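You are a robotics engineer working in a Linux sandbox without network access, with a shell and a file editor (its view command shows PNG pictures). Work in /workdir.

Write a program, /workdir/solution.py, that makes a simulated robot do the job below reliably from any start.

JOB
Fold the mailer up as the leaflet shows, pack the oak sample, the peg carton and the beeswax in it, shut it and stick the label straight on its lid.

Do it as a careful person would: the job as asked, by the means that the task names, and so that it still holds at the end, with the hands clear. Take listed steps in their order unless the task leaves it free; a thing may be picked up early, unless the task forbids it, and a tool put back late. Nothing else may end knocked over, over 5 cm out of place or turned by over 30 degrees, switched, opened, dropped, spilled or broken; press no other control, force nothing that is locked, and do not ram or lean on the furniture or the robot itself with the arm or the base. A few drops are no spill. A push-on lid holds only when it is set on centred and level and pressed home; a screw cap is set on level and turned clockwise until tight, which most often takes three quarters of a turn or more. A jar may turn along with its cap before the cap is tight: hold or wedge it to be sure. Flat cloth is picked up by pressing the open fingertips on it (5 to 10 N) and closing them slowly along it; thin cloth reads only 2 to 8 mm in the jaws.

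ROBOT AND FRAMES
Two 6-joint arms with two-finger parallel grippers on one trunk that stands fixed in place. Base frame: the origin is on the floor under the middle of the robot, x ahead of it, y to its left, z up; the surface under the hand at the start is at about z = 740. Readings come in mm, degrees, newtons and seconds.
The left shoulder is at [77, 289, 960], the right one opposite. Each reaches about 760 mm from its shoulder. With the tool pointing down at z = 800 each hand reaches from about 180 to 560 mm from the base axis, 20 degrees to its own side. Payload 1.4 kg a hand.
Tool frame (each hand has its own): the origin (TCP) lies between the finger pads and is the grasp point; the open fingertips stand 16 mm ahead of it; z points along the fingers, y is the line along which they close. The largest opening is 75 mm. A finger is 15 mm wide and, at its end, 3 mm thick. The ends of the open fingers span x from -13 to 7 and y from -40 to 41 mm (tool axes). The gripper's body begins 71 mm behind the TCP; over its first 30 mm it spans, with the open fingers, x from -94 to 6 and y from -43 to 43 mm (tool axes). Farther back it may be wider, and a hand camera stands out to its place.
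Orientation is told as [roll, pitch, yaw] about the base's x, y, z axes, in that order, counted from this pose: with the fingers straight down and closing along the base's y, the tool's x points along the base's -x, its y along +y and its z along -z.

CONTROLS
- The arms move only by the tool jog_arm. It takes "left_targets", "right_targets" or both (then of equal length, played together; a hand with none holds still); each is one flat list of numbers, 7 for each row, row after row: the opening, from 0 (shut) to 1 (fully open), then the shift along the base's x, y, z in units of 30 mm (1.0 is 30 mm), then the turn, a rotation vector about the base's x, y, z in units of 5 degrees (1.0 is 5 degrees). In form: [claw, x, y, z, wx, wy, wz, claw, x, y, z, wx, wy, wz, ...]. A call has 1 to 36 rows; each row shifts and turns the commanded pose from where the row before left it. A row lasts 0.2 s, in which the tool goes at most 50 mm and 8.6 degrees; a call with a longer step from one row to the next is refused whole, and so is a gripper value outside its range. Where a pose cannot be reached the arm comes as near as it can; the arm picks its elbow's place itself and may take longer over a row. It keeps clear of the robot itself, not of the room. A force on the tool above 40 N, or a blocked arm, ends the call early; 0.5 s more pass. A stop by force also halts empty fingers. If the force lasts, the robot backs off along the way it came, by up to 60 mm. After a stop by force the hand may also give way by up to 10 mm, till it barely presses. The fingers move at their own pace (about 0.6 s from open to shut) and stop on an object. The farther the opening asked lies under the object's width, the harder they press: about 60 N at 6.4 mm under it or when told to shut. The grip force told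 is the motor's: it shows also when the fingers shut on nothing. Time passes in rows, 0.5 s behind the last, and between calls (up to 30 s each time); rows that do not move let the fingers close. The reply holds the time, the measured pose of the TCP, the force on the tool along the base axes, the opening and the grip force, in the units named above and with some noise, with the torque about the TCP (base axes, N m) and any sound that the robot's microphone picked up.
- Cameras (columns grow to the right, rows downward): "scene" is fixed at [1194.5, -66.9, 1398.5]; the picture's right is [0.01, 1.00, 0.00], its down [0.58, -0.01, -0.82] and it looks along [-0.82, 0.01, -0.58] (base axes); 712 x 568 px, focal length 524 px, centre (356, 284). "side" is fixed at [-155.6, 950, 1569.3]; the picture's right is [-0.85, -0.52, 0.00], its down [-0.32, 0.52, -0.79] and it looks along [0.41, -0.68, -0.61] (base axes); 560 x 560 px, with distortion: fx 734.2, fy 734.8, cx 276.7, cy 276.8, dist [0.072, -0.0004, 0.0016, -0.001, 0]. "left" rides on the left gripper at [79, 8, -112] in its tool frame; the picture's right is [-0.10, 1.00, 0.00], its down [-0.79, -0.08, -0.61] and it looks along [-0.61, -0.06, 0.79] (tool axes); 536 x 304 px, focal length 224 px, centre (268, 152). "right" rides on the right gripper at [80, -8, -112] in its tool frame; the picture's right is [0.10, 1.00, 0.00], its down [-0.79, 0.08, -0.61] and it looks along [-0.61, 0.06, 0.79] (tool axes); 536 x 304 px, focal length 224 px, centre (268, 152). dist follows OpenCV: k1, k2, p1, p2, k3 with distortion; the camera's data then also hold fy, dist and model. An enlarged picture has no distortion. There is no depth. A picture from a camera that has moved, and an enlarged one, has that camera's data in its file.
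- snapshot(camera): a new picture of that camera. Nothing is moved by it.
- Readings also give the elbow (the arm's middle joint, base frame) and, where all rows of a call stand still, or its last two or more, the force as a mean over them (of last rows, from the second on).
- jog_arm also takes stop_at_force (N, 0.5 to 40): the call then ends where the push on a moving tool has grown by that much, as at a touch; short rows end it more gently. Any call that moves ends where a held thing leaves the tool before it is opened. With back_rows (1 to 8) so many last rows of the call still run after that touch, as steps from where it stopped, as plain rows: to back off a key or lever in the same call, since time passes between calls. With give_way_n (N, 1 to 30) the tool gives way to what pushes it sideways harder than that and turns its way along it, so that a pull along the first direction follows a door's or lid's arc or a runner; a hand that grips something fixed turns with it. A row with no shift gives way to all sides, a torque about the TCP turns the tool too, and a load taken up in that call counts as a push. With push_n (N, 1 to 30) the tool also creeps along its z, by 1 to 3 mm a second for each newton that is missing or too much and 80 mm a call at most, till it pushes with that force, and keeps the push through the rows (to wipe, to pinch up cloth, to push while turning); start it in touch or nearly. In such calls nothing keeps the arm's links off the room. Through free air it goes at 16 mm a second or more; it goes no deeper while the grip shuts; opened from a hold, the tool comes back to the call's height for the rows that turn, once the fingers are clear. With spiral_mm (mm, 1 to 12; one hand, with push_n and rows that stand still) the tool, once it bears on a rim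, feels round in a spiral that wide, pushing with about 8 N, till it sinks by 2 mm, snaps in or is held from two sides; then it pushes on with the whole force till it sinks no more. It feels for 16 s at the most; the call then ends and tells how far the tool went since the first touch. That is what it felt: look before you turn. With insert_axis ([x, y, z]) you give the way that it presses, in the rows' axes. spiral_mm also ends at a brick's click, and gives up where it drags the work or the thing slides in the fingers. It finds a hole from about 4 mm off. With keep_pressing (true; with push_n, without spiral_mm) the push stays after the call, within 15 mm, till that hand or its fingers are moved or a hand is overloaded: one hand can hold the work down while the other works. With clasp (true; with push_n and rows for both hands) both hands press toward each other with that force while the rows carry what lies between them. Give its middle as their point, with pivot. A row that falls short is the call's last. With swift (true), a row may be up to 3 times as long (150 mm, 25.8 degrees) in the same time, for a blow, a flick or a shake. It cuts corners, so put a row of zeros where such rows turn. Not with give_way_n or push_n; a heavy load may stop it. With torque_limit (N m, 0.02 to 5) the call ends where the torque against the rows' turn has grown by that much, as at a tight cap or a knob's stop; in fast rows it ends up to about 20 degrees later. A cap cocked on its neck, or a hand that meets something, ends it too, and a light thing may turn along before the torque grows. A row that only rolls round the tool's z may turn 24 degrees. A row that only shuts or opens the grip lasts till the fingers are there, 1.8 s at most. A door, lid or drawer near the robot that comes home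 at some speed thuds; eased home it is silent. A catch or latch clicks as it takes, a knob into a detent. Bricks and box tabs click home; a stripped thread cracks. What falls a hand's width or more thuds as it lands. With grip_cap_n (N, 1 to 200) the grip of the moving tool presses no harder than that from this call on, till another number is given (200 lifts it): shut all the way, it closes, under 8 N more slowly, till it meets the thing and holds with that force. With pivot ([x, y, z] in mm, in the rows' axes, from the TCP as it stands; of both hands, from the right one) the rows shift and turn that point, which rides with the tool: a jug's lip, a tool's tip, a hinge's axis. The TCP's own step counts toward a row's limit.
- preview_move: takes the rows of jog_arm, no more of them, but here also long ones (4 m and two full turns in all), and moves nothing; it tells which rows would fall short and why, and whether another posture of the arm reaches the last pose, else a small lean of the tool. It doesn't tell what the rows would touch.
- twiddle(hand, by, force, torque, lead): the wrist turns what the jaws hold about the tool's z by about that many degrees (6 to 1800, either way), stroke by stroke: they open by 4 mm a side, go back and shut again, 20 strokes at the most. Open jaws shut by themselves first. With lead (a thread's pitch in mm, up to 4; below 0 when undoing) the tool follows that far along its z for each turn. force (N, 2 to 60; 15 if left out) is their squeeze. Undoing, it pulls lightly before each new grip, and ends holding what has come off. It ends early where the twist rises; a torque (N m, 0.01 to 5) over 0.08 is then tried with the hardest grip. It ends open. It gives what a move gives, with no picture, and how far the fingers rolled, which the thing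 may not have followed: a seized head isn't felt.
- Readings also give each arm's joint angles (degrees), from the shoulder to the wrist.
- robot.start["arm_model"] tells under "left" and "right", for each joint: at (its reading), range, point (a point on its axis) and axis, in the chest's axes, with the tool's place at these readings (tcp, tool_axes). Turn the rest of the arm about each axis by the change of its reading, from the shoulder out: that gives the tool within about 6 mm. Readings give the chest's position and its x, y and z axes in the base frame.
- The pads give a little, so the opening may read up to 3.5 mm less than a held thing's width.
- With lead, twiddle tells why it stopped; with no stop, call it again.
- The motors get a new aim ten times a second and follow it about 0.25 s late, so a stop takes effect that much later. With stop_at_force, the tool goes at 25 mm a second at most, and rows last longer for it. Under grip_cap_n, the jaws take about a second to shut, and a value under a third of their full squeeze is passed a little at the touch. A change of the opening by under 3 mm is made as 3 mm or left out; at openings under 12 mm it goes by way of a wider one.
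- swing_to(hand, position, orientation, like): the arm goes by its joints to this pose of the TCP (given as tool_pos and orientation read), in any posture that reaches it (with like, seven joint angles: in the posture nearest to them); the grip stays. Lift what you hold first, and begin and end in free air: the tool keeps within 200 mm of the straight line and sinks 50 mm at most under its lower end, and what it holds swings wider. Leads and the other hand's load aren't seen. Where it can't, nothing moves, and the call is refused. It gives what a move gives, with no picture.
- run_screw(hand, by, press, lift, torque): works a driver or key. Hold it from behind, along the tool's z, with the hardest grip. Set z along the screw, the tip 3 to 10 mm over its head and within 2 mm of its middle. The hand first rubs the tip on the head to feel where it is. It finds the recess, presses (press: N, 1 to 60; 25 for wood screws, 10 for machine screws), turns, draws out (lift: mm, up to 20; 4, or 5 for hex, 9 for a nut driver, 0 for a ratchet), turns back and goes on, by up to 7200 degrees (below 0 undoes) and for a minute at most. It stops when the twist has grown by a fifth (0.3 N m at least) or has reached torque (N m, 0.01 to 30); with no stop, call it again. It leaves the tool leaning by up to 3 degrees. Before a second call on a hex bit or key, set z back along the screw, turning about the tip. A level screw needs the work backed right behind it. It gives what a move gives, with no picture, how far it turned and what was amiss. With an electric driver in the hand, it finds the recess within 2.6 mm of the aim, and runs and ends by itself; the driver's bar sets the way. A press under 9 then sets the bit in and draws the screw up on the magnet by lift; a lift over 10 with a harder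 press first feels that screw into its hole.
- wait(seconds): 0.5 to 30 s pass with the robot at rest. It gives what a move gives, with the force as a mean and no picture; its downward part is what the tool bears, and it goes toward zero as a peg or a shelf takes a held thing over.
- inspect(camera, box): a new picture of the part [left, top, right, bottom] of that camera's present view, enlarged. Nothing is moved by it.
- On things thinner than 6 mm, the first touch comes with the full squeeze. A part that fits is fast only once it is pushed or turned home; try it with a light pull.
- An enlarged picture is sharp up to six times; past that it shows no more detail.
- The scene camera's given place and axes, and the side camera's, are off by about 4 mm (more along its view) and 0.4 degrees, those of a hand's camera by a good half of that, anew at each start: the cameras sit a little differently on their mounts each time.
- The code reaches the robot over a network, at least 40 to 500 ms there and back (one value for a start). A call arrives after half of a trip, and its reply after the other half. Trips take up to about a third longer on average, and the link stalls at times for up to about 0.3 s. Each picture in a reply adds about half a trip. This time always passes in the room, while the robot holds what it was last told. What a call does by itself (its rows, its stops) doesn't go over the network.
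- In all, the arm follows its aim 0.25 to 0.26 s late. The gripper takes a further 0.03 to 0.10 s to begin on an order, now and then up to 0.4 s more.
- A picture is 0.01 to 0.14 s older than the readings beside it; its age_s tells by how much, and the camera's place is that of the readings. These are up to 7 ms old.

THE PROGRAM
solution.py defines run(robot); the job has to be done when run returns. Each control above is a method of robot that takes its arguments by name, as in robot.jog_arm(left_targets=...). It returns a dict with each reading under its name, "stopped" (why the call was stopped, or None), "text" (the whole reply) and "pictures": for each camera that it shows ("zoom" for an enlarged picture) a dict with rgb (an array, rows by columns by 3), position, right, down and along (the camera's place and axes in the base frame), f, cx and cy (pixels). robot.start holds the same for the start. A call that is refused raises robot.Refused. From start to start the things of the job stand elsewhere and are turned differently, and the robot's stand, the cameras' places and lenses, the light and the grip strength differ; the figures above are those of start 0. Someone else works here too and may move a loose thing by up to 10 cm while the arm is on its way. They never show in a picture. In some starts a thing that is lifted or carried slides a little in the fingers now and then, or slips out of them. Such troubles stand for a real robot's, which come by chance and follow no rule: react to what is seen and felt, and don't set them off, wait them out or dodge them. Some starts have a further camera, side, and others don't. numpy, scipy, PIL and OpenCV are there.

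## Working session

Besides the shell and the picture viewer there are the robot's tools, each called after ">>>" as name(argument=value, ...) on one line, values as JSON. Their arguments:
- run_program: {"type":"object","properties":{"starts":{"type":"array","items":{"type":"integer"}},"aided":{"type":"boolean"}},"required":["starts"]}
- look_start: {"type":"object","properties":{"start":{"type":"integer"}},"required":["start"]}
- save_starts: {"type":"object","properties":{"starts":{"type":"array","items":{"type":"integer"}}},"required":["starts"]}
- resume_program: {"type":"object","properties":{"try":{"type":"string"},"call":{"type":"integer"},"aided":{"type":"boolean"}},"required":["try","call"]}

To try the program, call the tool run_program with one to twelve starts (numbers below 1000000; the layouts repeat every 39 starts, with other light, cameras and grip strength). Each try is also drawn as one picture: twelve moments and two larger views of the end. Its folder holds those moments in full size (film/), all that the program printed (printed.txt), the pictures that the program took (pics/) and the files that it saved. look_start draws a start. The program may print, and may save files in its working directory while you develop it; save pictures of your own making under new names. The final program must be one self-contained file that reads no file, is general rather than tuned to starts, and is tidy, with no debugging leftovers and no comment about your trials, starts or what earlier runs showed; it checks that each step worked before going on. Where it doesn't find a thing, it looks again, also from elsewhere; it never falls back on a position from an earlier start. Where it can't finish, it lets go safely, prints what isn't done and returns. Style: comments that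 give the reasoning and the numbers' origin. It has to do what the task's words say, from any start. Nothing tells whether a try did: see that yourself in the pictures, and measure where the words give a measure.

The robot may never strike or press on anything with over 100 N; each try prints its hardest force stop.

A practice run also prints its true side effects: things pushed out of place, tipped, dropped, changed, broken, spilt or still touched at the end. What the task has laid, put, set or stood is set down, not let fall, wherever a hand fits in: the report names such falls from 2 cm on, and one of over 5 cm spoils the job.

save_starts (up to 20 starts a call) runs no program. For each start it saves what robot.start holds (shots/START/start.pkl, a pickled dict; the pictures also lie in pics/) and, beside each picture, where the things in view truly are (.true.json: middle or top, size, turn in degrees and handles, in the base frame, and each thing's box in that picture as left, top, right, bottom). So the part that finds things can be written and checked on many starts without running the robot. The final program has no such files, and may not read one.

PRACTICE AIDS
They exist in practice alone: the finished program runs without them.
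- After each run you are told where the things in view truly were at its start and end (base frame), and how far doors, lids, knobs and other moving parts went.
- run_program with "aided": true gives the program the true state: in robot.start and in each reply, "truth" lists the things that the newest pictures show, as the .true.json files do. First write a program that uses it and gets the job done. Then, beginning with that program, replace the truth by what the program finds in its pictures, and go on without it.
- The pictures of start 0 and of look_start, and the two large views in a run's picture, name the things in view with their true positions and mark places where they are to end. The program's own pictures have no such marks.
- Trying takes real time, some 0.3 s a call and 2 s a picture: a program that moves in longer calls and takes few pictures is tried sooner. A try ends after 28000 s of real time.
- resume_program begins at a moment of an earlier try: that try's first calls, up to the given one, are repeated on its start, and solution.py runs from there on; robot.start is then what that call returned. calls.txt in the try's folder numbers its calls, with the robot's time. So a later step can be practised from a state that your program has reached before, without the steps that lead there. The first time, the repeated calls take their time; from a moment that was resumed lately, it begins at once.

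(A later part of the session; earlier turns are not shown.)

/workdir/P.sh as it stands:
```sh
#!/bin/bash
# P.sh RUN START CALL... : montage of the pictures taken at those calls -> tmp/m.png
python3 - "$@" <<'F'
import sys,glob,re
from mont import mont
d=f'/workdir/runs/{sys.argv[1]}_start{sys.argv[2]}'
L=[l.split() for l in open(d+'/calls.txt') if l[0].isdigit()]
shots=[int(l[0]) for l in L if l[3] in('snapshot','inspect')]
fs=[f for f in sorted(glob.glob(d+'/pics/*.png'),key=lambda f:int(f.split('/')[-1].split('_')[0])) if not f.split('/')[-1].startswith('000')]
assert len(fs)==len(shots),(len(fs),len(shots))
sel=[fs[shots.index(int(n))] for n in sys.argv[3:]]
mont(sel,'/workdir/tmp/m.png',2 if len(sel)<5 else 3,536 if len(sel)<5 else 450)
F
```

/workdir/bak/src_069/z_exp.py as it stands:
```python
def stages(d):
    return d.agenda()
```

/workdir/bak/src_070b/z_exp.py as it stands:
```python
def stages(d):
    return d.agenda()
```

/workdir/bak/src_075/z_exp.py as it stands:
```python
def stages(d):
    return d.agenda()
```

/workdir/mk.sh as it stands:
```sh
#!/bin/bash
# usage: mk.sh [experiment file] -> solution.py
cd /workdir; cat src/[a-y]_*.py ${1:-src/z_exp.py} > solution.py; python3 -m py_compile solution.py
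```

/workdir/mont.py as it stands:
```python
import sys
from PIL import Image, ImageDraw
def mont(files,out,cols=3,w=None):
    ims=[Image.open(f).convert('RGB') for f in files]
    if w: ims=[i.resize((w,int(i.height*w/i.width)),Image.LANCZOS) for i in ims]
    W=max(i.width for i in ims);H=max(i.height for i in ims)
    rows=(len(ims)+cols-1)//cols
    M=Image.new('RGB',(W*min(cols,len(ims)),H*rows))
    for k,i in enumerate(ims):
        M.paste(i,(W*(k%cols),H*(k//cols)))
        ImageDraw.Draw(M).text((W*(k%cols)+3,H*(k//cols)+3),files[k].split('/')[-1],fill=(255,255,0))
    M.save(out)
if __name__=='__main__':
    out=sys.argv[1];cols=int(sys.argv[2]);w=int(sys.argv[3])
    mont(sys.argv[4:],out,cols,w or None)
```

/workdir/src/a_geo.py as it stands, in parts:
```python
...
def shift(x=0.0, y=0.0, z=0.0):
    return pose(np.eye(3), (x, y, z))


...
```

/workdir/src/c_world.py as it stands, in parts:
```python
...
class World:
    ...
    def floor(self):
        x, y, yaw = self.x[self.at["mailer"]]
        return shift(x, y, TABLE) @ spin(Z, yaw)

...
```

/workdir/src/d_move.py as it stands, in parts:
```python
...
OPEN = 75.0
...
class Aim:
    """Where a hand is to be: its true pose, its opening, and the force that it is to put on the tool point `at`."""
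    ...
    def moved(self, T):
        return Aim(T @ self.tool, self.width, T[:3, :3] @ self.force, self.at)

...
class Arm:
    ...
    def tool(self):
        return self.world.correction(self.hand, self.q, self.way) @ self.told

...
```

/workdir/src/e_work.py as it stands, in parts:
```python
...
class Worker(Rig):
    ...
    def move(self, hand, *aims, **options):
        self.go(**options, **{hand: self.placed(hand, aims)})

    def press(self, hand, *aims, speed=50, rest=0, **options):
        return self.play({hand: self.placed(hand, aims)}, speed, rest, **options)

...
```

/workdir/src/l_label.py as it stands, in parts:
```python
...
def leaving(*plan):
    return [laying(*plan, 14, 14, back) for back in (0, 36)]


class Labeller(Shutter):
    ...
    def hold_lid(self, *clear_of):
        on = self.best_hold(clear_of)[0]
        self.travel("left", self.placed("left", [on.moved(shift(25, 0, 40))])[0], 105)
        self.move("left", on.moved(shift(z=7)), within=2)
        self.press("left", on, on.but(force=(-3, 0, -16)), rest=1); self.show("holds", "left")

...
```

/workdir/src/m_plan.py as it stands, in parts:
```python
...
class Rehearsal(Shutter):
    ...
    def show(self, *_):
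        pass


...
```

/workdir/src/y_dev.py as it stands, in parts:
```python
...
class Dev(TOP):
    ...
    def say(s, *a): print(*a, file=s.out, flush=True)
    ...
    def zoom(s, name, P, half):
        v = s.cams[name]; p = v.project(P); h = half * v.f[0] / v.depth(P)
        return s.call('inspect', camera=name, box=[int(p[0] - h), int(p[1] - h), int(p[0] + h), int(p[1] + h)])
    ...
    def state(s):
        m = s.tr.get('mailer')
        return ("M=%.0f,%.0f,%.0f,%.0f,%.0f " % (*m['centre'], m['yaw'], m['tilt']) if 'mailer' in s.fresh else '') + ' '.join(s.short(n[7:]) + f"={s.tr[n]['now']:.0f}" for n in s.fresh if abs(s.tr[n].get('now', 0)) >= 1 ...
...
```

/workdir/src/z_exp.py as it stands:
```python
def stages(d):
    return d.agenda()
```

View /workdir/runs/075_start138/film.png

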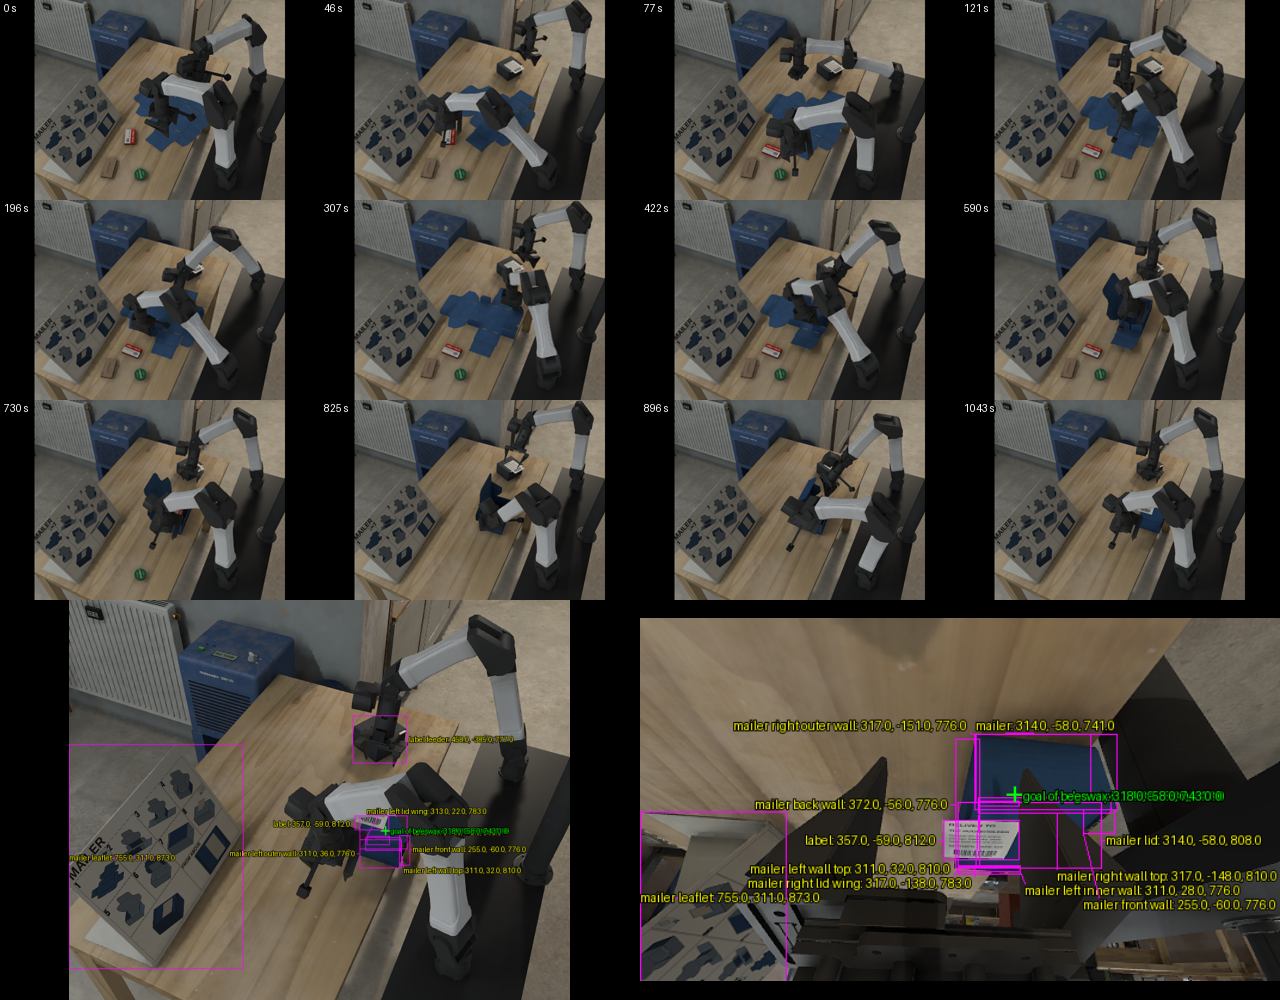

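```bash
cd /workdir && sed -n '585,640p' runs/075_start138/calls.txt | cut -c1-110; ./P.sh 075 138 603 604 605 634 635 636
```

```text
585 943.4 s jog_arm
586 943.5 s snapshot
587 943.7 s snapshot
588 946.0 s jog_arm
589 947.9 s jog_arm
590 954.7 s jog_arm
591 956.5 s wait
592 956.7 s snapshot
593 963.9 s jog_arm
594 965.3 s jog_arm
595 966.4 s jog_arm
596 967.5 s jog_arm
597 968.6 s jog_arm
598 970.8 s jog_arm
599 972.5 s jog_arm
600 975.4 s jog_arm
601 977.3 s jog_arm
602 981.8 s jog_arm
603 982.0 s snapshot
604 982.2 s snapshot
605 982.5 s snapshot
606 984.0 s jog_arm
607 985.1 s jog_arm
608 986.1 s jog_arm
609 987.6 s jog_arm
610 989.9 s jog_arm
611 992.7 s jog_arm
612 994.0 s jog_arm
613 995.0 s jog_arm
614 996.9 s jog_arm
615 998.5 s jog_arm
616 1000.4 s jog_arm
617 1001.4 s jog_arm
618 1002.4 s jog_arm
619 1005.6 s jog_arm
620 1007.7 s jog_arm
621 1012.0 s jog_arm
622 1013.1 s jog_arm
623 1014.2 s jog_arm
624 1015.2 s jog_arm
625 1018.8 s jog_arm
626 1020.0 s jog_arm
627 1021.1 s jog_arm
628 1022.1 s jog_arm
629 1024.1 s jog_arm
630 1031.0 s jog_arm
631 1034.3 s jog_arm
632 1037.6 s jog_arm
633 1038.7 s jog_arm
634 1042.2 s jog_arm
635 1042.3 s snapshot
636 1042.5 s snapshotTraceback (most recent call last):
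  File "<stdin>", line 8, in <module>
ValueError: 634 is not in list
```

View /workdir/tmp/m.png

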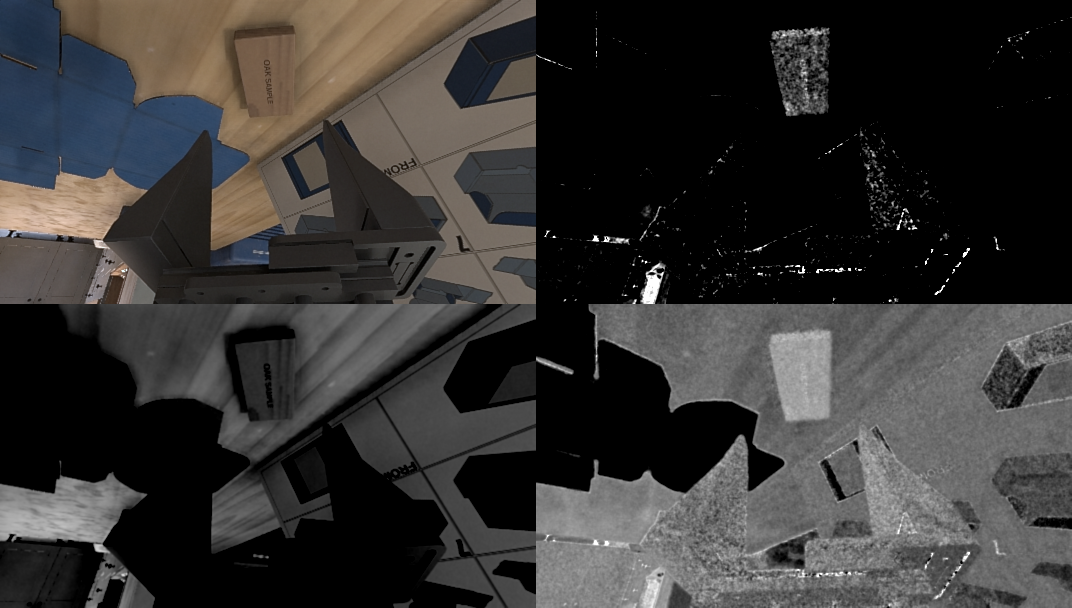

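```bash
cd /workdir && ./P.sh 075 138 603 604 605 635 636; ls runs/075_start138/film | tail -5; cat runs/075_start138/printed.txt | tail; ls runs/075_start138
```

```text
07_590s.png
08_730s.png
09_825s.png
10_896s.png
11_1043s.png
calls.txt
film
film.png
fits.pkl
log.pkl
log.txt
pics
printed.txt
solution.py
```

View /workdir/tmp/m.png

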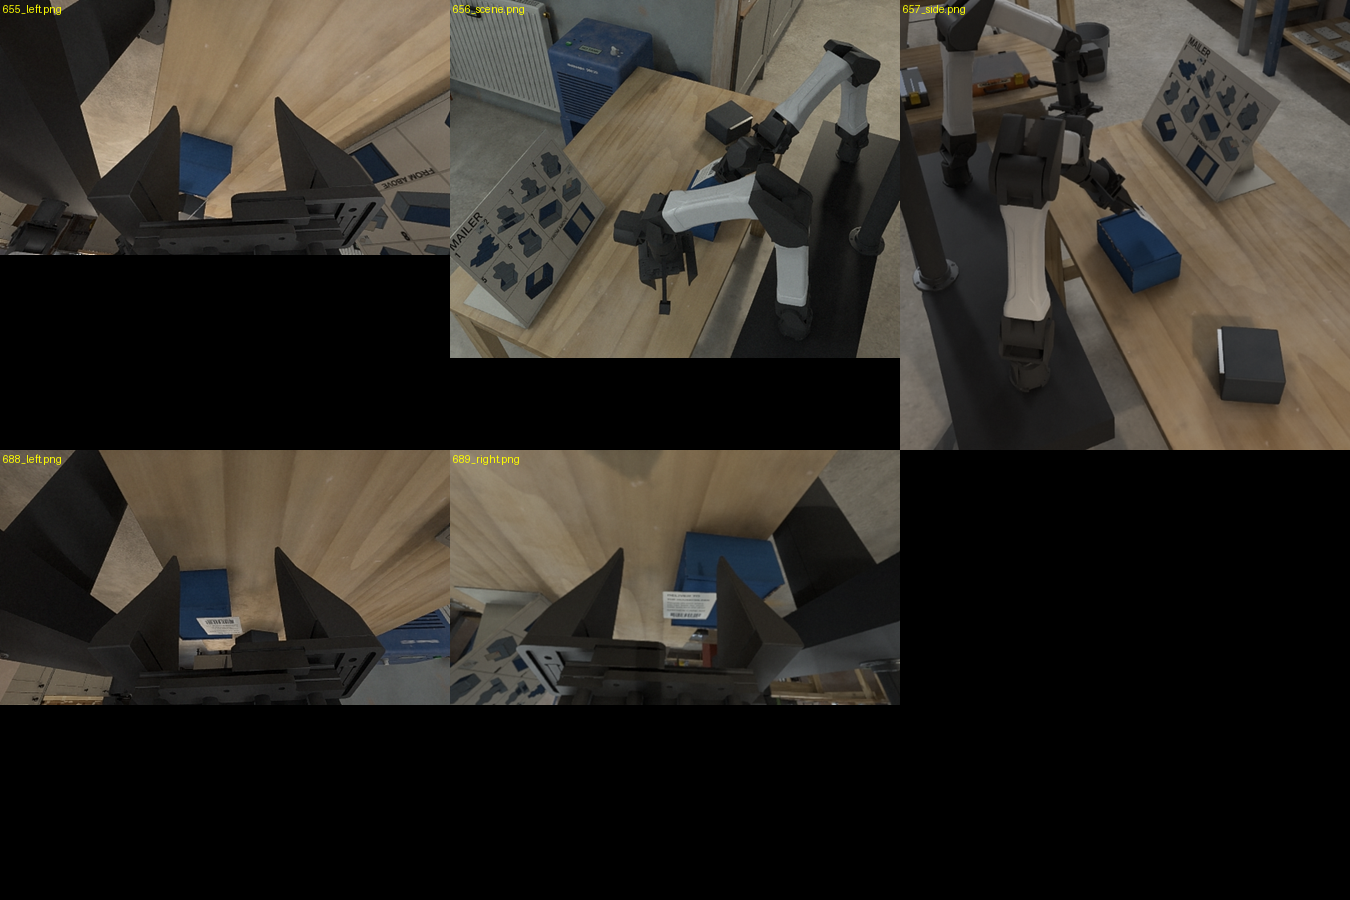

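```bash
cd /workdir && python3 - <<'E'
import cv2,numpy as np
d='runs/075_start138/pics/'
a=cv2.imread(d+'657_side.png')[180:400,180:400]; b=cv2.imread(d+'656_scene.png')[190:410,320:540]
cv2.imwrite('tmp/m.png',np.hstack([cv2.resize(np.uint8(np.clip(x*1.6,0,255)),None,fx=3,fy=3,interpolation=cv2.INTER_CUBIC) for x in (a,b)]))
E
grep -n "def route" -A32 src/e_work.py
```

```text
79:    def route(self, hand, goal, height):
80-        """A way through the air with the fingertips at least so high. It follows the joints, which keeps them in range."""
81-        arm = self.arms[hand]
82-        ends = [raised_to(end, TABLE + height) for end in (arm.aim.but(force=NOTHING), goal)]
83-        first, last = postures(hand, np.array([end.tool for end in ends]))[0]
84-        path = ends[:1]
85-        for share in np.linspace(0, 1, int(np.abs(last - first).max() / 25) + 2)[1:-1]:
86-            path.append(Aim(arm.chain.forward(first + (last - first) * share)[0], goal.width))
87-            tool = path[-1].tool
88-            tool[2, 3] = ends[0].toward(ends[1], share).tool[2, 3]
89-            while off_body(hand_points(tool[None], OPEN)[0]).min() < 20:
90-                tool[0, 3] += 8
91-        return path + [ends[1], goal]
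92-
93-    def travel(self, hand, goal, height, **options):
94-        self.go(**{hand: self.route(hand, goal, height)}, **options)
95-
96-    def park(self, *hands):
97-        paths = {}
98-        for hand in hands:
99-            now, (goal,) = self.arms[hand].aim.but(force=NOTHING), self.placed(hand, [PARKED])
100-            change = between(now.tool, goal.tool)
101-            if np.linalg.norm(change[3:]) > 110:
102-                paths[hand] = self.route(hand, goal, 105)
103-            elif np.abs(change).max() > 4 or now.width < OPEN:
104-                paths[hand] = [raised_to(now, TABLE + 105), goal]
105-        if paths:
106-            self.go(**paths)
107-        for hand in hands:
108-            if self.arms[hand].adrift:
109-                self.anchor(hand)
110-
111-    def survey(self, ranges=(), slid=3, cameras=HANDS):
```

View /workdir/tmp/m.png

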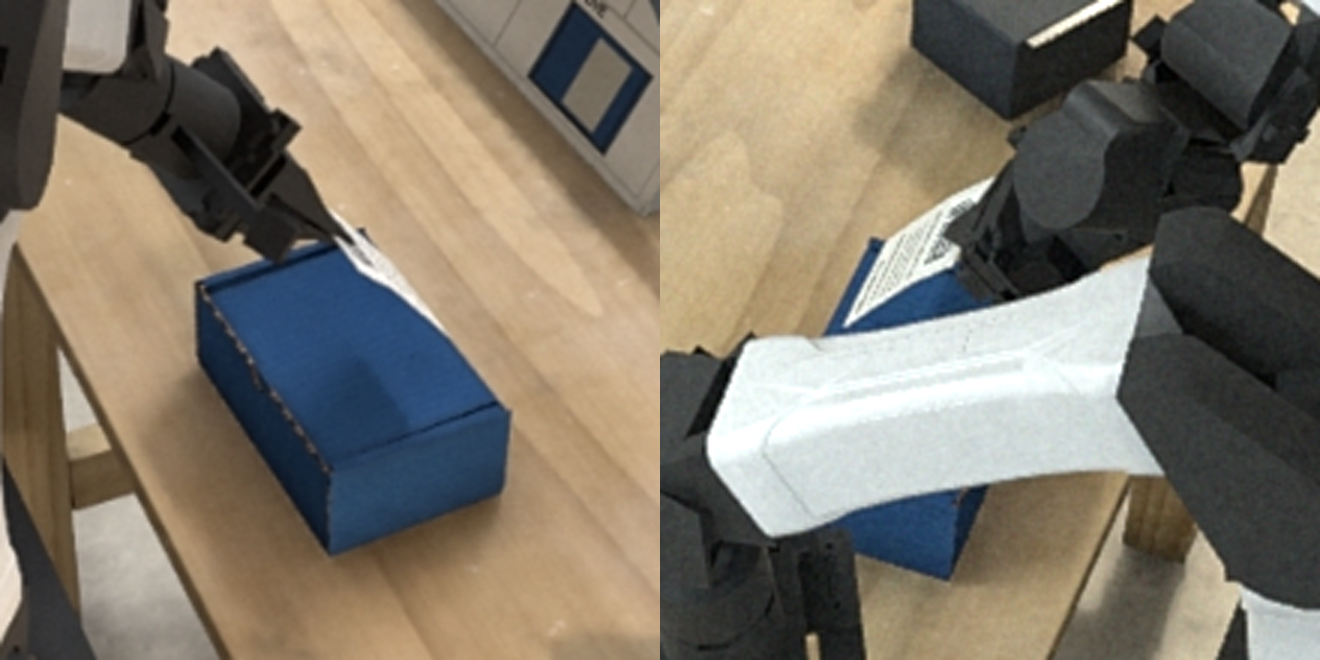

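```bash
cd /workdir && cat src/d_move.py | sed -n 1,260p
```

```text
# ---------------------------------------------------------------- moving

OPEN = 75.0
ROW = 0.2
# Degrees that each joint gives for a newton metre.
GIVE = np.array([0.72, 0.72, 0.72, 5.7, 5.7, 5.7])


class Hindered(Exception):
    """A step did not go as it should."""


class Aim:
    """Where a hand is to be: its true pose, its opening, and the force that it is to put on the tool point `at`."""

    def __init__(self, tool, width, force=(0, 0, 0), at=(0, 0, 16)):
        self.tool, self.width, self.force, self.at = tool, width, np.array(force, float), np.array(at, float)

    def moved(self, T):
        return Aim(T @ self.tool, self.width, T[:3, :3] @ self.force, self.at)

    def but(self, width=None, force=None):
        return Aim(self.tool, self.width if width is None else width, self.force if force is None else force, self.at)

    def drawn_back(self, by):
        return self.moved(shift(*-by * self.tool[:3, 2]))

    def mirrored(self):
        flip = np.diag([-1.0, 1, 1, 1]) @ self.tool @ np.diag([1.0, -1, 1, 1])
        return Aim(flip, self.width, self.force * (-1, 1, 1), self.at * (1, -1, 1))

    def toward(self, other, share):
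        tool = nudge(between(self.tool, other.tool) * share, self.tool[:3, 3]) @ self.tool
        return Aim(tool, other.width, self.force + (other.force - self.force) * share, other.at)


def aim(point, camera, lean=(0, 0), width=0.0, force=(0, 0, 0), at=(0, 0, 16)):
    """The hand with its point `at` on `point`, fingers down, the camera's side toward the bearing `camera`,
    and its top leant toward +u and then toward +v by `lean`."""
    turn = spin(-X, lean[1]) @ spin(Y, lean[0]) @ spin(Z, camera) @ spin(X, 180)
    return Aim(shift(*point) @ turn @ shift(*-np.array(at, float)), width, force, at)


def fingertip(width, finger=0):
    """The corners of a fingertip (+1 or -1 along the tool's y), or of both (0)."""
    sides = [s * (width / 2 + y) for s in ([finger] if finger else [1, -1]) for y in (0, 4.5)]
    return np.array([(x, y, 16.3) for x in (-8.5, 7) for y in sides])


def touch(point, way, camera, lean=(0, 0), width=0.0, force=(0, 0, 0), finger=0):
    """As `aim`, with the fingertip that leads along `way` just touching the plane across it at `point`."""
    corners = fingertip(width, finger)
    middle = corners.mean(0)
    turn = aim(point, camera, lean).tool[:3, :3]
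    ahead = ((corners - middle) @ turn.T @ way).max()
    return aim(np.array(point) - ahead * np.array(way), camera, lean, width, force, middle)


def finger_skin(width, finger):
    """Points on the edges of a finger's last 44 mm (or of both fingers'), from its outline in the pictures."""
    z = np.arange(16.3, -28, -1.5)
    slope, back = np.interp(-z, (-16.3, 0, 20, 33), (-8.5, -19.5, -32, -48)), np.interp(-z, (-16.3, 0, 12, 28), (4.5, 5.5, 8, 14))
    return np.concatenate([np.c_[x + 0 * z, s * (width / 2 + y) + 0 * z, z] for s in ([finger] if finger else [1, -1])
                           for x, y in ((7, 0), (7, back), (-8.5, back), (slope, 0), (slope, 4.5))])


def against(panel, frame, spot, camera, lean, width=0.0, finger=0, force=(0, 0, 0)):
    """The hand with its fingertip behind `spot` of a panel, so near that the finger touches the outer face.
    `force` is told in the flat blank's axes."""
    tip = fingertip(width, finger).mean(0)
    hand = aim(apply(frame, (*spot, 0)), camera, lean, width, frame[:3, :3] @ force, tip)
    skin = apply(inverse(frame) @ hand.tool, finger_skin(width, finger))
    over = skin[owner_at(skin) == list(PANELS).index(panel) + 1, 2].max()
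    return hand.moved(shift(*-over * frame[:3, 2]))


def hooked(frame, edge, inward, camera, lean, tip, overlap=0.0, along=0.0, across=0.0, width=0.0):
    """The hand with its point `tip` reaching `overlap` past a panel's edge, behind its outer face. It pushes
    `along` the panel (`inward` from the edge) and `across` it."""
    inward, normal = frame[:3, :3] @ inward, frame[:3, 2]
    hand = aim(apply(frame, (*edge, 0)), camera, lean, width, along * inward + across * normal, tip)
    fingers = hand.tool[:3, 2]
    return hand.moved(shift(*overlap * (fingers if fingers @ normal < 0 else inward)))


class Arm:
    """Turns aims into rows. The joints stick till the command leads them by a certain angle, which is learnt."""

    def __init__(self, world, hand, start):
        self.world, self.hand, self.chain = world, hand, world.chains[hand]
        self.lead = np.outer([-1, 1], [0.3, 1.0, 0.8, 0.6, 0.6, 0.4])
        self.way, self.adrift = np.zeros(6), False
        self.read(start)
        self.command, self.aim, self.aim_q = self.told, Aim(self.tool(), OPEN), self.q

    def read(self, reply):
        turn = Rotation.from_euler("xyz", reply[self.hand + "_orientation"], degrees=True).as_matrix()
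        self.told = pose(turn @ np.diag([-1.0, 1, -1]), reply[self.hand + "_tool_pos"])
        self.q = self.chain.solve(self.told, np.array(reply[self.hand + "_joint angles"])[REAL_JOINTS])
        self.width = reply[self.hand + "_width"]
        self.force = np.array(reply[self.hand + "_contact_force"])

    def tool(self):
        return self.world.correction(self.hand, self.q, self.way) @ self.told

    def torques(self, q, goal):
        wrench = np.r_[goal.force, np.cross(goal.tool[:3, :3] @ goal.at, goal.force) * np.radians(1)]
        return wrench @ self.chain.jacobian(q) / np.radians(1) / 1000

    def row(self, goal):
        q = self.aim_q
        for _ in range(2):
            q = self.chain.solve(inverse(self.world.correction(self.hand, q, self.way)) @ goal.tool, q)
        load = GIVE * self.torques(q, goal)
        change = q - self.aim_q + 0.3 * (load - GIVE * self.torques(self.aim_q, self.aim))
        self.way = np.clip(self.way + change / 0.1, -1, 1)
        lead = self.lead.mean(0) + (self.lead[1] - self.lead[0]) / 2 * self.way + load
        command = self.chain.forward(np.clip(q + lead, *self.chain.limits.T))[0]
        # The robot refuses to come near its crossbar; leaning away about the fingertips gains 2 mm a degree.
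        for _ in range(15):
            if off_body(hand_points(command[None], OPEN)[0]).min() > 6:
                break
            command = spin(Y, 1, apply(command, (0, 0, 16))) @ command
        step = between(self.command, command)
        self.command, self.aim, self.aim_q = command, goal, q
        n = int(max(np.linalg.norm(step[:3]) / 48, np.linalg.norm(step[3:]) / 8.3)) + 1
        return [[goal.width / OPEN, *(step[:3] / n / 30), *(step[3:] / n / 5)]] * n

    def learn(self):
        lead = self.chain.solve(self.command, self.q) - self.q
        for side, moved in enumerate((self.way < -0.99, self.way > 0.99)):
            self.lead[side, moved] += 0.7 * np.clip(lead - self.lead[side], -0.8, 0.8)[moved]

    def restart(self):
        """Lets the next move set out from where the hand is, not from where it was to be."""
        self.aim, self.aim_q = Aim(self.tool(), self.aim.width), self.q


class Rig:
    """The robot, as told in the world's true frame."""

    def __init__(self, robot):
        self.robot = robot
        self.world = World(robot.start)
        self.arms = {hand: Arm(self.world, hand, robot.start) for hand in HANDS}
        self.carrying, self.clicks, self.curled, self.offsets = None, 0, {}, dict.fromkeys(HANDS, 0)
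        self.fixed = [name for name in robot.start["pictures"] if name not in HANDS]
        for hand in HANDS:
            self.world.mounts[hand] = find_mount(View(robot.start["pictures"][hand]), hand)[0]

    def call(self, tool, **arguments):
        return getattr(self.robot, tool)(**arguments)

    def play(self, paths, speed, rest=0, **options):
        """Takes each hand through its aims (the hands' n-th aims together) at `speed` mm a second."""
        marks, last = [], {hand: self.arms[hand].aim for hand in paths}
        for k in range(max(map(len, paths.values()))):
            ends, count = {hand: path[min(k, len(path) - 1)] for hand, path in paths.items()}, 1
            for hand, end in ends.items():
                change = between(last[hand].tool, end.tool)
                length = max(np.linalg.norm(change[:3]), np.linalg.norm(change[3:]) * 3,
                             np.linalg.norm(end.force - last[hand].force) * 2)
                count = max(count, length / (speed * ROW), np.linalg.norm(change[3:]) / 7.5)
            count = int(np.ceil(count - 0.05))
            marks += [{hand: last[hand].toward(end, (i + 1) / count) for hand, end in ends.items()} for i in range(count)]
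            last = ends
        return self.send(marks + [last] * rest, int(speed <= 70), options)

    def send(self, marks, jolts, options):
        """Plays the marks in calls of about 30 rows. It goes on where card slips from the jaws that was only being bent,
        after so many `jolts` of card that snaps through, and till rows have fallen short by 12 mm in all."""
        slack = 12
        while marks:
            rows, ends, states = {hand: [] for hand in marks[0]}, [0], [self.states()]
            while len(ends) <= len(marks) and ends[-1] < 30:
                for hand, mark in marks[len(ends) - 1].items():
                    rows[hand] += self.arms[hand].row(mark)
                ends.append(max(map(len, rows.values())))
                states.append(self.states())
                for made in rows.values():
                    made += [[made[-1][0]] + [0] * 6] * (ends[-1] - len(made))
            try:
                reply = self.call("jog_arm", **options, **{
                    hand + "_targets": [float(x) for row in made for x in row] for hand, made in rows.items()})
            except self.robot.Refused as refusal:
                self.states(states[0])
                raise Hindered(str(refusal)) from None
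            self.clicks += reply.get("heard", "").count("click")
            done, stop = len(ends) - 1, reply["stopped"]
            short = re.search(r"row (\d+): .*short by ([\d.]+) mm and ([\d.]+) deg", reply["text"])
            if short and not stop:
                done = np.searchsorted(ends, int(short[1]))
                self.states(states[done])
                slack -= float(short[2]) + float(short[3]) if int(short[1]) in ends else np.inf
            for hand, arm in self.arms.items():
                arm.read(reply)
                arm.adrift |= bool(short) and hand in rows
            if stop or slack < 0:
                holding = {hand: arm.aim for hand, arm in self.arms.items() if hand not in rows and arm.aim.force.any()}
                for hand in HANDS if stop else rows:
                    self.arms[hand].command, self.arms[hand].adrift = self.arms[hand].told, True
                    self.arms[hand].restart()
                jolts -= "force on the tool" in (stop or "")
                if self.carrying or jolts < 0 or not re.search("left the tool|force on the tool", stop or ""):
                    raise Hindered(stop or "a pose is out of reach")
                done = min(np.searchsorted(ends, int(re.search(r"row (\d+)", stop)[1])), len(marks) - 1)
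                marks = [{**mark, **holding} for mark in marks]
            marks = marks[done:]
        return reply

    def states(self, earlier=()):
        """All that is known of the arms; an earlier such state is first restored."""
        for arm, state in zip(self.arms.values(), earlier):
            vars(arm).update(state)
        return [dict(vars(arm)) for arm in self.arms.values()]

    def go(self, speed=170, within=None, **paths):
        """Through free air; with `within`, it corrects till the fingertips are so many mm from the last aims."""
        for _ in range(4):
            for hand in paths:
                self.arms[hand].restart()
            self.play(paths, speed, rest=1 if within else 0)
            for hand in paths:
                self.arms[hand].learn()
            paths = {hand: path[-1:] for hand, path in paths.items() if within and np.linalg.norm(
                apply(self.arms[hand].tool(), path[-1].at) - apply(path[-1].tool, path[-1].at)) > within}
            if not paths:
                break

    def anchor(self, hand):
        """A stop leaves the commanded pose unknown; in free air, a swing to where the hand is sets it anew."""
        arm = self.arms[hand]
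        turn = Rotation.from_matrix(arm.told[:3, :3] @ np.diag([-1.0, 1, -1])).as_euler("xyz", degrees=True)
        arm.command, arm.adrift = arm.told, False
        arm.read(self.call("swing_to", hand=hand, position=arm.told[:3, 3].tolist(), orientation=turn.tolist()))

    def push(self, speed=50, rest=0, **options):
        """In touch with something: the lag tells nothing about the joints' friction then."""
        return self.play({hand: options.pop(hand) for hand in HANDS if hand in options}, speed, rest, **options)

    def steady_view(self, hand):
        """A nearly straight arm goes on settling for a second, by degrees that the readings don't show."""
        self.arms[hand].read(self.call("wait", seconds=1.2))
        return self.view(hand)

    def view(self, name, picture=None):
        view = View(picture or self.call("snapshot", camera=name)["pictures"][name])
        view.name = name
        if name in HANDS:
            view.q, view.way = self.arms[name].q, self.arms[name].way
        self.world.place(view)
        view.hidden = np.maximum(*(hand_mask(view, arm.tool(), arm.width) for arm in self.arms.values()))
        return view

    def look(self, *names, **options):
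        return self.world.fit([self.view(name) for name in names], **options)
```

```bash
cd /workdir && cat src/e_work.py; cat e66.py
```

```text
# ---------------------------------------------------------------- folding

def hinge(crease, angle):
    _, at, axis, _ = PANELS[crease]
    return spin(axis, angle, at)


def steps(first, last, size=14):
    return np.linspace(first, last, int(abs(last - first) / size) + 2)


def blend(x, knots, *rows):
    """Each row's value at x, of values told at the knots."""
    return [np.interp(x, knots, row) for row in rows]


def raised_to(hand, z):
    return hand.moved(shift(z=max(z - apply(hand.tool, hand.at)[2], 0)))


OTHER = {"left": "right", "right": "left"}
NOTHING = np.zeros(3)
# A right fit finds 35 to 80 % of the edges (the arms hide the rest), a wrong one under 15 %.
FITS = 0.27
PARKED = aim((200, -10, 100), 0, (20, 0), OPEN)


class Worker(Rig):
    """Moves about the mailer. All are told in its frame, as for the right hand; the left mirrors them."""

    def require(self, holds, complaint):
        if not holds:
            raise Hindered(complaint)

    def placed(self, hand, aims):
        return [(a.mirrored() if hand == "left" else a).moved(self.world.floor()) for a in aims]

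    def own(self, hand):
        """The hand's last aim, as the moves tell it."""
        last = self.arms[hand].aim.moved(inverse(self.world.floor()))
        return last.mirrored() if hand == "left" else last

    def lag(self, hand):
        """How far the hand is from its last aim, as the moves tell it."""
        arm = self.arms[hand]
        lag = self.world.floor()[:3, :3].T @ (apply(arm.tool(), arm.aim.at) - apply(arm.aim.tool, arm.aim.at))
        return lag * (-SIDE[hand], 1, 1)

    def angle(self, crease):
        return self.world.angles()[crease]

    def panel(self, hand, name, changed=()):
        """A panel's frame as the hand's moves tell it, with some creases at other angles than now."""
        angles = {crease.replace(hand, "right") if hand in crease else crease.replace("right", "left"): angle
                  for crease, angle in self.world.angles().items()}
        return panel_frames(np.eye(4), {**angles, **dict(changed)})[name]

    def move(self, hand, *aims, **options):
        self.go(**options, **{hand: self.placed(hand, aims)})

    def press(self, hand, *aims, speed=50, rest=0, **options):
        return self.play({hand: self.placed(hand, aims)}, speed, rest, **options)

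    def insist(self, hand, path, lacking=NOTHING, speed=45):
        """Follows a path under a load that is only roughly known. What the hand lacks at the end is added to the
        command, up to 15 mm, and returned."""
        arm = self.arms[hand]
        for _ in range(3):
            self.play({hand: [one.moved(shift(*lacking)) for one in path]}, speed, 1)
            path = path[-1:]
            miss = apply(path[0].tool, path[0].at) - apply(arm.tool(), path[0].at)
            if np.linalg.norm(miss) < 3:
                break
            lacking = np.clip(lacking + 0.8 * miss, -15, 15)
        return lacking

    def route(self, hand, goal, height):
        """A way through the air with the fingertips at least so high. It follows the joints, which keeps them in range."""
        arm = self.arms[hand]
        ends = [raised_to(end, TABLE + height) for end in (arm.aim.but(force=NOTHING), goal)]
        first, last = postures(hand, np.array([end.tool for end in ends]))[0]
        path = ends[:1]
        for share in np.linspace(0, 1, int(np.abs(last - first).max() / 25) + 2)[1:-1]:
            path.append(Aim(arm.chain.forward(first + (last - first) * share)[0], goal.width))
            tool = path[-1].tool
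            tool[2, 3] = ends[0].toward(ends[1], share).tool[2, 3]
            while off_body(hand_points(tool[None], OPEN)[0]).min() < 20:
                tool[0, 3] += 8
        return path + [ends[1], goal]

    def travel(self, hand, goal, height, **options):
        self.go(**{hand: self.route(hand, goal, height)}, **options)

    def park(self, *hands):
        paths = {}
        for hand in hands:
            now, (goal,) = self.arms[hand].aim.but(force=NOTHING), self.placed(hand, [PARKED])
            change = between(now.tool, goal.tool)
            if np.linalg.norm(change[3:]) > 110:
                paths[hand] = self.route(hand, goal, 105)
            elif np.abs(change).max() > 4 or now.width < OPEN:
                paths[hand] = [raised_to(now, TABLE + 105), goal]
        if paths:
            self.go(**paths)
        for hand in hands:
            if self.arms[hand].adrift:
                self.anchor(hand)

    def survey(self, ranges=(), slid=3, cameras=HANDS):
        """Looks how the mailer lies. `ranges` tell between which angles the creases that were worked on may be,
        or, for several creases together, list their angles."""
        self.reckon([self.view(name) for name in cameras], dict(ranges), slid)

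    def reckon(self, views, ranges, slid):
        world, tries = self.world, []
        before = world.x.copy(), world.P.copy()
        creases = [([world.index(key)], steps(*span, 2.5)[:, None]) if isinstance(key, str) else
                   ([world.index(crease) for crease in key], span) for key, span in ranges.items()]
        for reach in sorted({slid, max(slid, 25), 60, 120}):
            world.x, world.P = before[0].copy(), before[1].copy()
            for view in views:
                world.place(view)
            world.search(views, [([index], world.x[index] + np.linspace(-span, span, 15 if reach < 40 else 29)[:, None])
                                 for index, span in zip(world.at["mailer"], (reach, reach, min(reach / 2, 40))) if reach > 5] + creases)
            for index, _ in creases:
                world.reset(index, world.x[index], 4)
            world.loosen(min(reach, 20), min(reach, 20) / 3)
            good, sought = world.fit(views)
            tries.append((good / max(sought, 60), world.x, world.P))
            if tries[-1][0] > FITS:
                break
        share, x, P = max(tries, key=lambda tried: tried[0])
        world.x, world.P = (x, P) if share > FITS / 2 else before
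        self.require(share > FITS / 2, "the mailer does not look as it should")
        self.require(abs(flat((x - before[0])[world.at["mailer"]])) < slid + 30, "the mailer has been moved")

    def holds(self, hand):
        return self.arms[hand].aim.force.any()

    def hold(self, hand, spot, camera, lean, width=0, force=22):
        """Presses the mailer on the table with the fingertips."""
        down = touch((*spot, CARD), -Z, camera, lean, width)
        self.move(hand, down.moved(shift(z=105)), down.moved(shift(z=6)))
        self.press(hand, down, down.but(force=-force * Z), speed=70)

    def let_go(self, hand):
        self.press(hand, self.own(hand).but(force=NOTHING), speed=100)
        self.park(hand)

    def pinch(self, hand, around, grip, thickness=CARD):
        around = around.but(34, NOTHING)
        self.move(hand, around.moved(shift(0, -20, 70)), around, within=2)
        self.press(hand, around.but(0), rest=9, grip_cap_n=grip); self.show("pinched", hand)
        self.require(0.8 < self.arms[hand].width < thickness + 3, "the card is not in the jaws")

    def unpinch(self, hand):
        loose = self.own(hand).but(force=NOTHING)
        self.press(hand, loose, speed=100)
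        self.press(hand, loose.but(30), rest=2, grip_cap_n=200)
        tip = apply(loose.tool, (0, 0, 16))
        away = max(np.degrees(np.arcsin(-loose.tool[1, 2])), 0)
        out = np.array([0, -30, 40]) - (0, -30, 40) @ loose.tool[:3, 1] * loose.tool[:3, 1]
        self.move(hand, loose.but(30).moved(shift(*out) @ spin(X, away, tip)))
        self.park(hand)
def stages(d):
    todo = d.agenda(); k = [n for n, _ in todo].index("crease the tuck flap")
    return todo[:k + 1] + [("redo tuck", todo[k][1])] + todo[k + 1:]
```

```bash
cd /workdir && cat > e67.py <<'E'
def stages(d):
    def look(tag):
        d.zoom('side', d.world.floor()[:3, 3] + (0, 0, 70), 110); t = d.tr.get('label', {})
        d.say(tag, d.n, 'label' in d.fresh, t.get('centre'), t.get('yaw'), t.get('tilt'), d.state())
    def go():
        d.label_plan = plan = (0.0, -1, 45, 0)
        for h, a in d.arms.items():
            a.command = a.told; a.aim = Aim(a.tool(), 0 if h == 'right' else OPEN); a.aim_q = a.q
        look('laid')
        opened, drawn = leaving(*plan)
        d.hold_lid(opened, drawn); look('held')
        d.press("right", opened, rest=3); look('opened')
        d.press("right", leaving(*plan)[0].moved(shift(y=-12)), speed=40); look('12')
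        d.press("right", leaving(*plan)[0].moved(shift(y=-24)), speed=40); look('24')
        d.press("right", drawn, speed=40, rest=1); d.show("label left", "right"); look('drawn')
        d.move("right", drawn.moved(shift(z=35))); look('risen')
    return [("shut the lid", None), ("go", go)]
E
./mk.sh e67.py
```

```text
(no output)
```

>>> resume_program(try="075_start138", call=610, aided=true)

```text
start 138: the program ran to its end; ended at 1008 s after 19 calls; force stops 1, the hardest at 40 N; side effects: care box left roll is still touched; picture: runs/076_start138/film.png
truly, at the start (base frame, mm): mailer middle [364.0, -30.0, 741.0], turned -107.0 degrees; oak sample middle [562.0, 394.0, 748.0], turned 106.0 degrees; mailer inside top [368.0, -31.0, 743.0], turned -107.0 degrees; peg carton middle [557.0, 202.0, 748.0], turned 115.0 degrees; beeswax middle [416.0, 364.0, 748.0], turned -51.0 degrees; label middle [429.0, -370.0, 815.0], turned -117.0 degrees; mailer front wall middle [275.0, -3.0, 741.0], turned to 0.0 degrees (shut 90.0, open 0.0); mailer right front ear middle [243.0, -114.0, 741.0], turned to -0.0 degrees (shut 90.0, open 0.0); mailer left inner wall middle [423.0, 165.0, 741.0], turned to 0.0 degrees (shut 90.0, open 0.0); mailer left front ear middle [310.0, 108.0, 741.0], turned to -0.0 degrees (shut 90.0, open 0.0); mailer right outer wall middle [327.0, -152.0, 741.0], turned to -0.0 degrees (shut 90.0, open 0.0); mailer left wall top middle [412.0, 129.0, 741.0], turned to 0.0 degrees (shut 90.0, open 0.0); mailer left outer wall middle [401.0, 93.0, 741.0], turned to -0.0 degrees (shut 90.0, open 0.0); mailer right wall top middle [317.0, -188.0, 741.0], turned to 0.0 degrees (shut 90.0, open 0.0); mailer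 right inner wall middle [306.0, -224.0, 741.0], turned to 0.0 degrees (shut 90.0, open 0.0); mailer back wall middle [454.0, -57.0, 741.0], turned to -0.0 degrees (shut 90.0, open 0.0)
truly, at the end (base frame, mm): mailer middle [394.0, -10.0, 741.0], turned -87.0 degrees; oak sample middle [391.0, -8.0, 751.0], turned 93.0 degrees; mailer inside top [398.0, -10.0, 743.0], turned -87.0 degrees; peg carton middle [390.0, -9.0, 767.0], turned 93.0 degrees; beeswax middle [390.0, -4.0, 783.0], turned -58.0 degrees; label middle [394.0, -33.0, 810.0], turned -89.0 degrees; mailer left wall top middle [390.0, 79.0, 811.0], turned to 81.5 degrees (shut 90.0, open 0.0); mailer left lid wing middle [391.0, 70.0, 783.0], turned to 93.9 degrees (shut 90.0, open 0.0); mailer left back ear middle [422.0, 81.0, 774.0], turned to 90.0 degrees (shut 90.0, open 0.0); mailer left inner wall middle [390.0, 75.0, 777.0], turned to 97.8 degrees (shut 90.0, open 0.0); mailer left outer wall middle [390.0, 82.0, 776.0], turned to 90.4 degrees (shut 90.0, open 0.0); mailer left front ear middle [357.0, 78.0, 775.0], turned to 90.2 degrees (shut 90.0, open 0.0); mailer front wall middle [334.0, -13.0, 776.0], turned to 89.0 degrees (shut 90.0, open 0.0); mailer tuck flap middle [337.0, -13.0, 775.0], turned to 88.4 degrees (shut 90.0, open 0.0); mailer lid middle [394.0, -10.0, 808.0], turned to 91.2 degrees (shut 90.0, open 0.0); mailer back wall middle [452.0, -8.0, 776.0], turned to 91.0 degrees (shut 90.0, open 0.0)
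truly, parts that move: mailer front wall turns from 90 (shut) to 0 (open) degrees: 0 at the start, -1.5 to 92.3 on the way, 89 at the end; mailer right front ear turns from 90 (shut) to 0 (open) degrees: -0 at the start, -0 to 172 on the way, 89.5 at the end; mailer left inner wall turns from 90 (shut) to 0 (open) degrees: 0 at the start, -0.5 to 104.8 on the way, 97.8 at the end; mailer left front ear turns from 90 (shut) to 0 (open) degrees: -0 at the start, -0 to 172 on the way, 90.2 at the end; mailer right outer wall turns from 90 (shut) to 0 (open) degrees: -0 at the start, -2.8 to 90.4 on the way, 89.6 at the end; mailer left wall top turns from 90 (shut) to 0 (open) degrees: 0 at the start, -0.7 to 97.6 on the way, 81.5 at the end; mailer left outer wall turns from 90 (shut) to 0 (open) degrees: -0 at the start, -3.8 to 90.4 on the way, 90.4 at the end; mailer right wall top turns from 90 (shut) to 0 (open) degrees: 0 at the start, -0.5 to 98.2 on the way, 90.5 at the end
```

```bash
cd /workdir && cat runs/076_start138/log.txt | cut -c1-170; python3 mont.py tmp/m.png 4 380 $(ls runs/076_start138/pics/*zoom*.png | sort -t/ -k4 -n)
```

```text
resumed /workdir/ckpt/138_shut-the-lid_941.7.pkl 989.9
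laid 585 True [400.0, -34.0, 822.0] -88.0 4 M=395,-10,741,-87,0 li=91 tf=88 fw=89 rwt=90 rlw=94 rfe=90 riw=89 row=90 bw=91 rbe=90
   586 [('stops so far', '1, the hardest at 40 N')]
   587 [('stops so far', '1, the hardest at 40 N')]
   588 [('stops so far', '1, the hardest at 40 N')]
   589 [('stops so far', '1, the hardest at 40 N')]
   590 [('stops so far', '1, the hardest at 40 N')]
   591 [('stops so far', '1, the hardest at 40 N')]
591 t=999 holds: l [-89  20  72] err[ 0  0 -1] w0.0 g42 F[-3  1 19] M=394,-10,741,-87,0 lwt=81 li=91 llw=94 lbe=90 liw=98 low=90 tf=88 fw=89 lfe=90 rwt=90
held 592 True [399.0, -34.0, 821.0] -88.0 4 M=394,-10,741,-87,0 lwt=81 li=91 llw=94 lbe=90 liw=98 low=90 tf=88 fw=89 lfe=90 rwt=90
   593 [('stops so far', '1, the hardest at 40 N')]
opened 594 True [395.0, -33.0, 818.0] -89.0 9 M=394,-10,741,-87,0 lwt=81 li=91 llw=94 lbe=90 liw=98 low=90 tf=88 fw=89 lfe=90 rwt=90
   595 [('stops so far', '1, the hardest at 40 N')]
12 596 True [394.0, -33.0, 814.0] -89.0 2 M=394,-10,741,-87,0 lwt=81 llw=94 lbe=90 fw=89 tf=88 liw=98 low=90 li=91 lfe=90 rwt=90
   597 [('stops so far', '1, the hardest at 40 N')]
24 598 True [394.0, -33.0, 810.0] -89.0 3 M=394,-10,741,-87,0 lwt=81 llw=94 lbe=90 fw=89 tf=88 liw=98 low=90 li=91 lfe=90 rfe=90
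   599 [('stops so far', '1, the hardest at 40 N')]
599 t=1005 label left: r [ 19 -66  76] err[-1  0 -3] w14.3 g0 F[-2  2 -1] M=394,-10,741,-87,0 lwt=82 llw=94 lbe=90 fw=89 liw=98 low=90 tf=88 lfe=90 li=91 rfe=90
drawn 600 True [394.0, -33.0, 810.0] -89.0 3 M=394,-10,741,-87,0 lwt=82 llw=94 lbe=90 fw=89 liw=98 low=90 tf=88 lfe=90 li=91 rfe=90
   601 [('stops so far', '1, the hardest at 40 N')]
risen 602 True [394.0, -33.0, 810.0] -89.0 3 M=394,-10,741,-87,0 lwt=82 llw=94 lbe=90 liw=98 low=90 lfe=90 fw=89 tf=88 li=91 bw=91
   603 [('stops so far', '1, the hardest at 40 N')]
== go done at call 603 t=1008
END 603 1007.7 cpu 1 wall 49 MB 118
```

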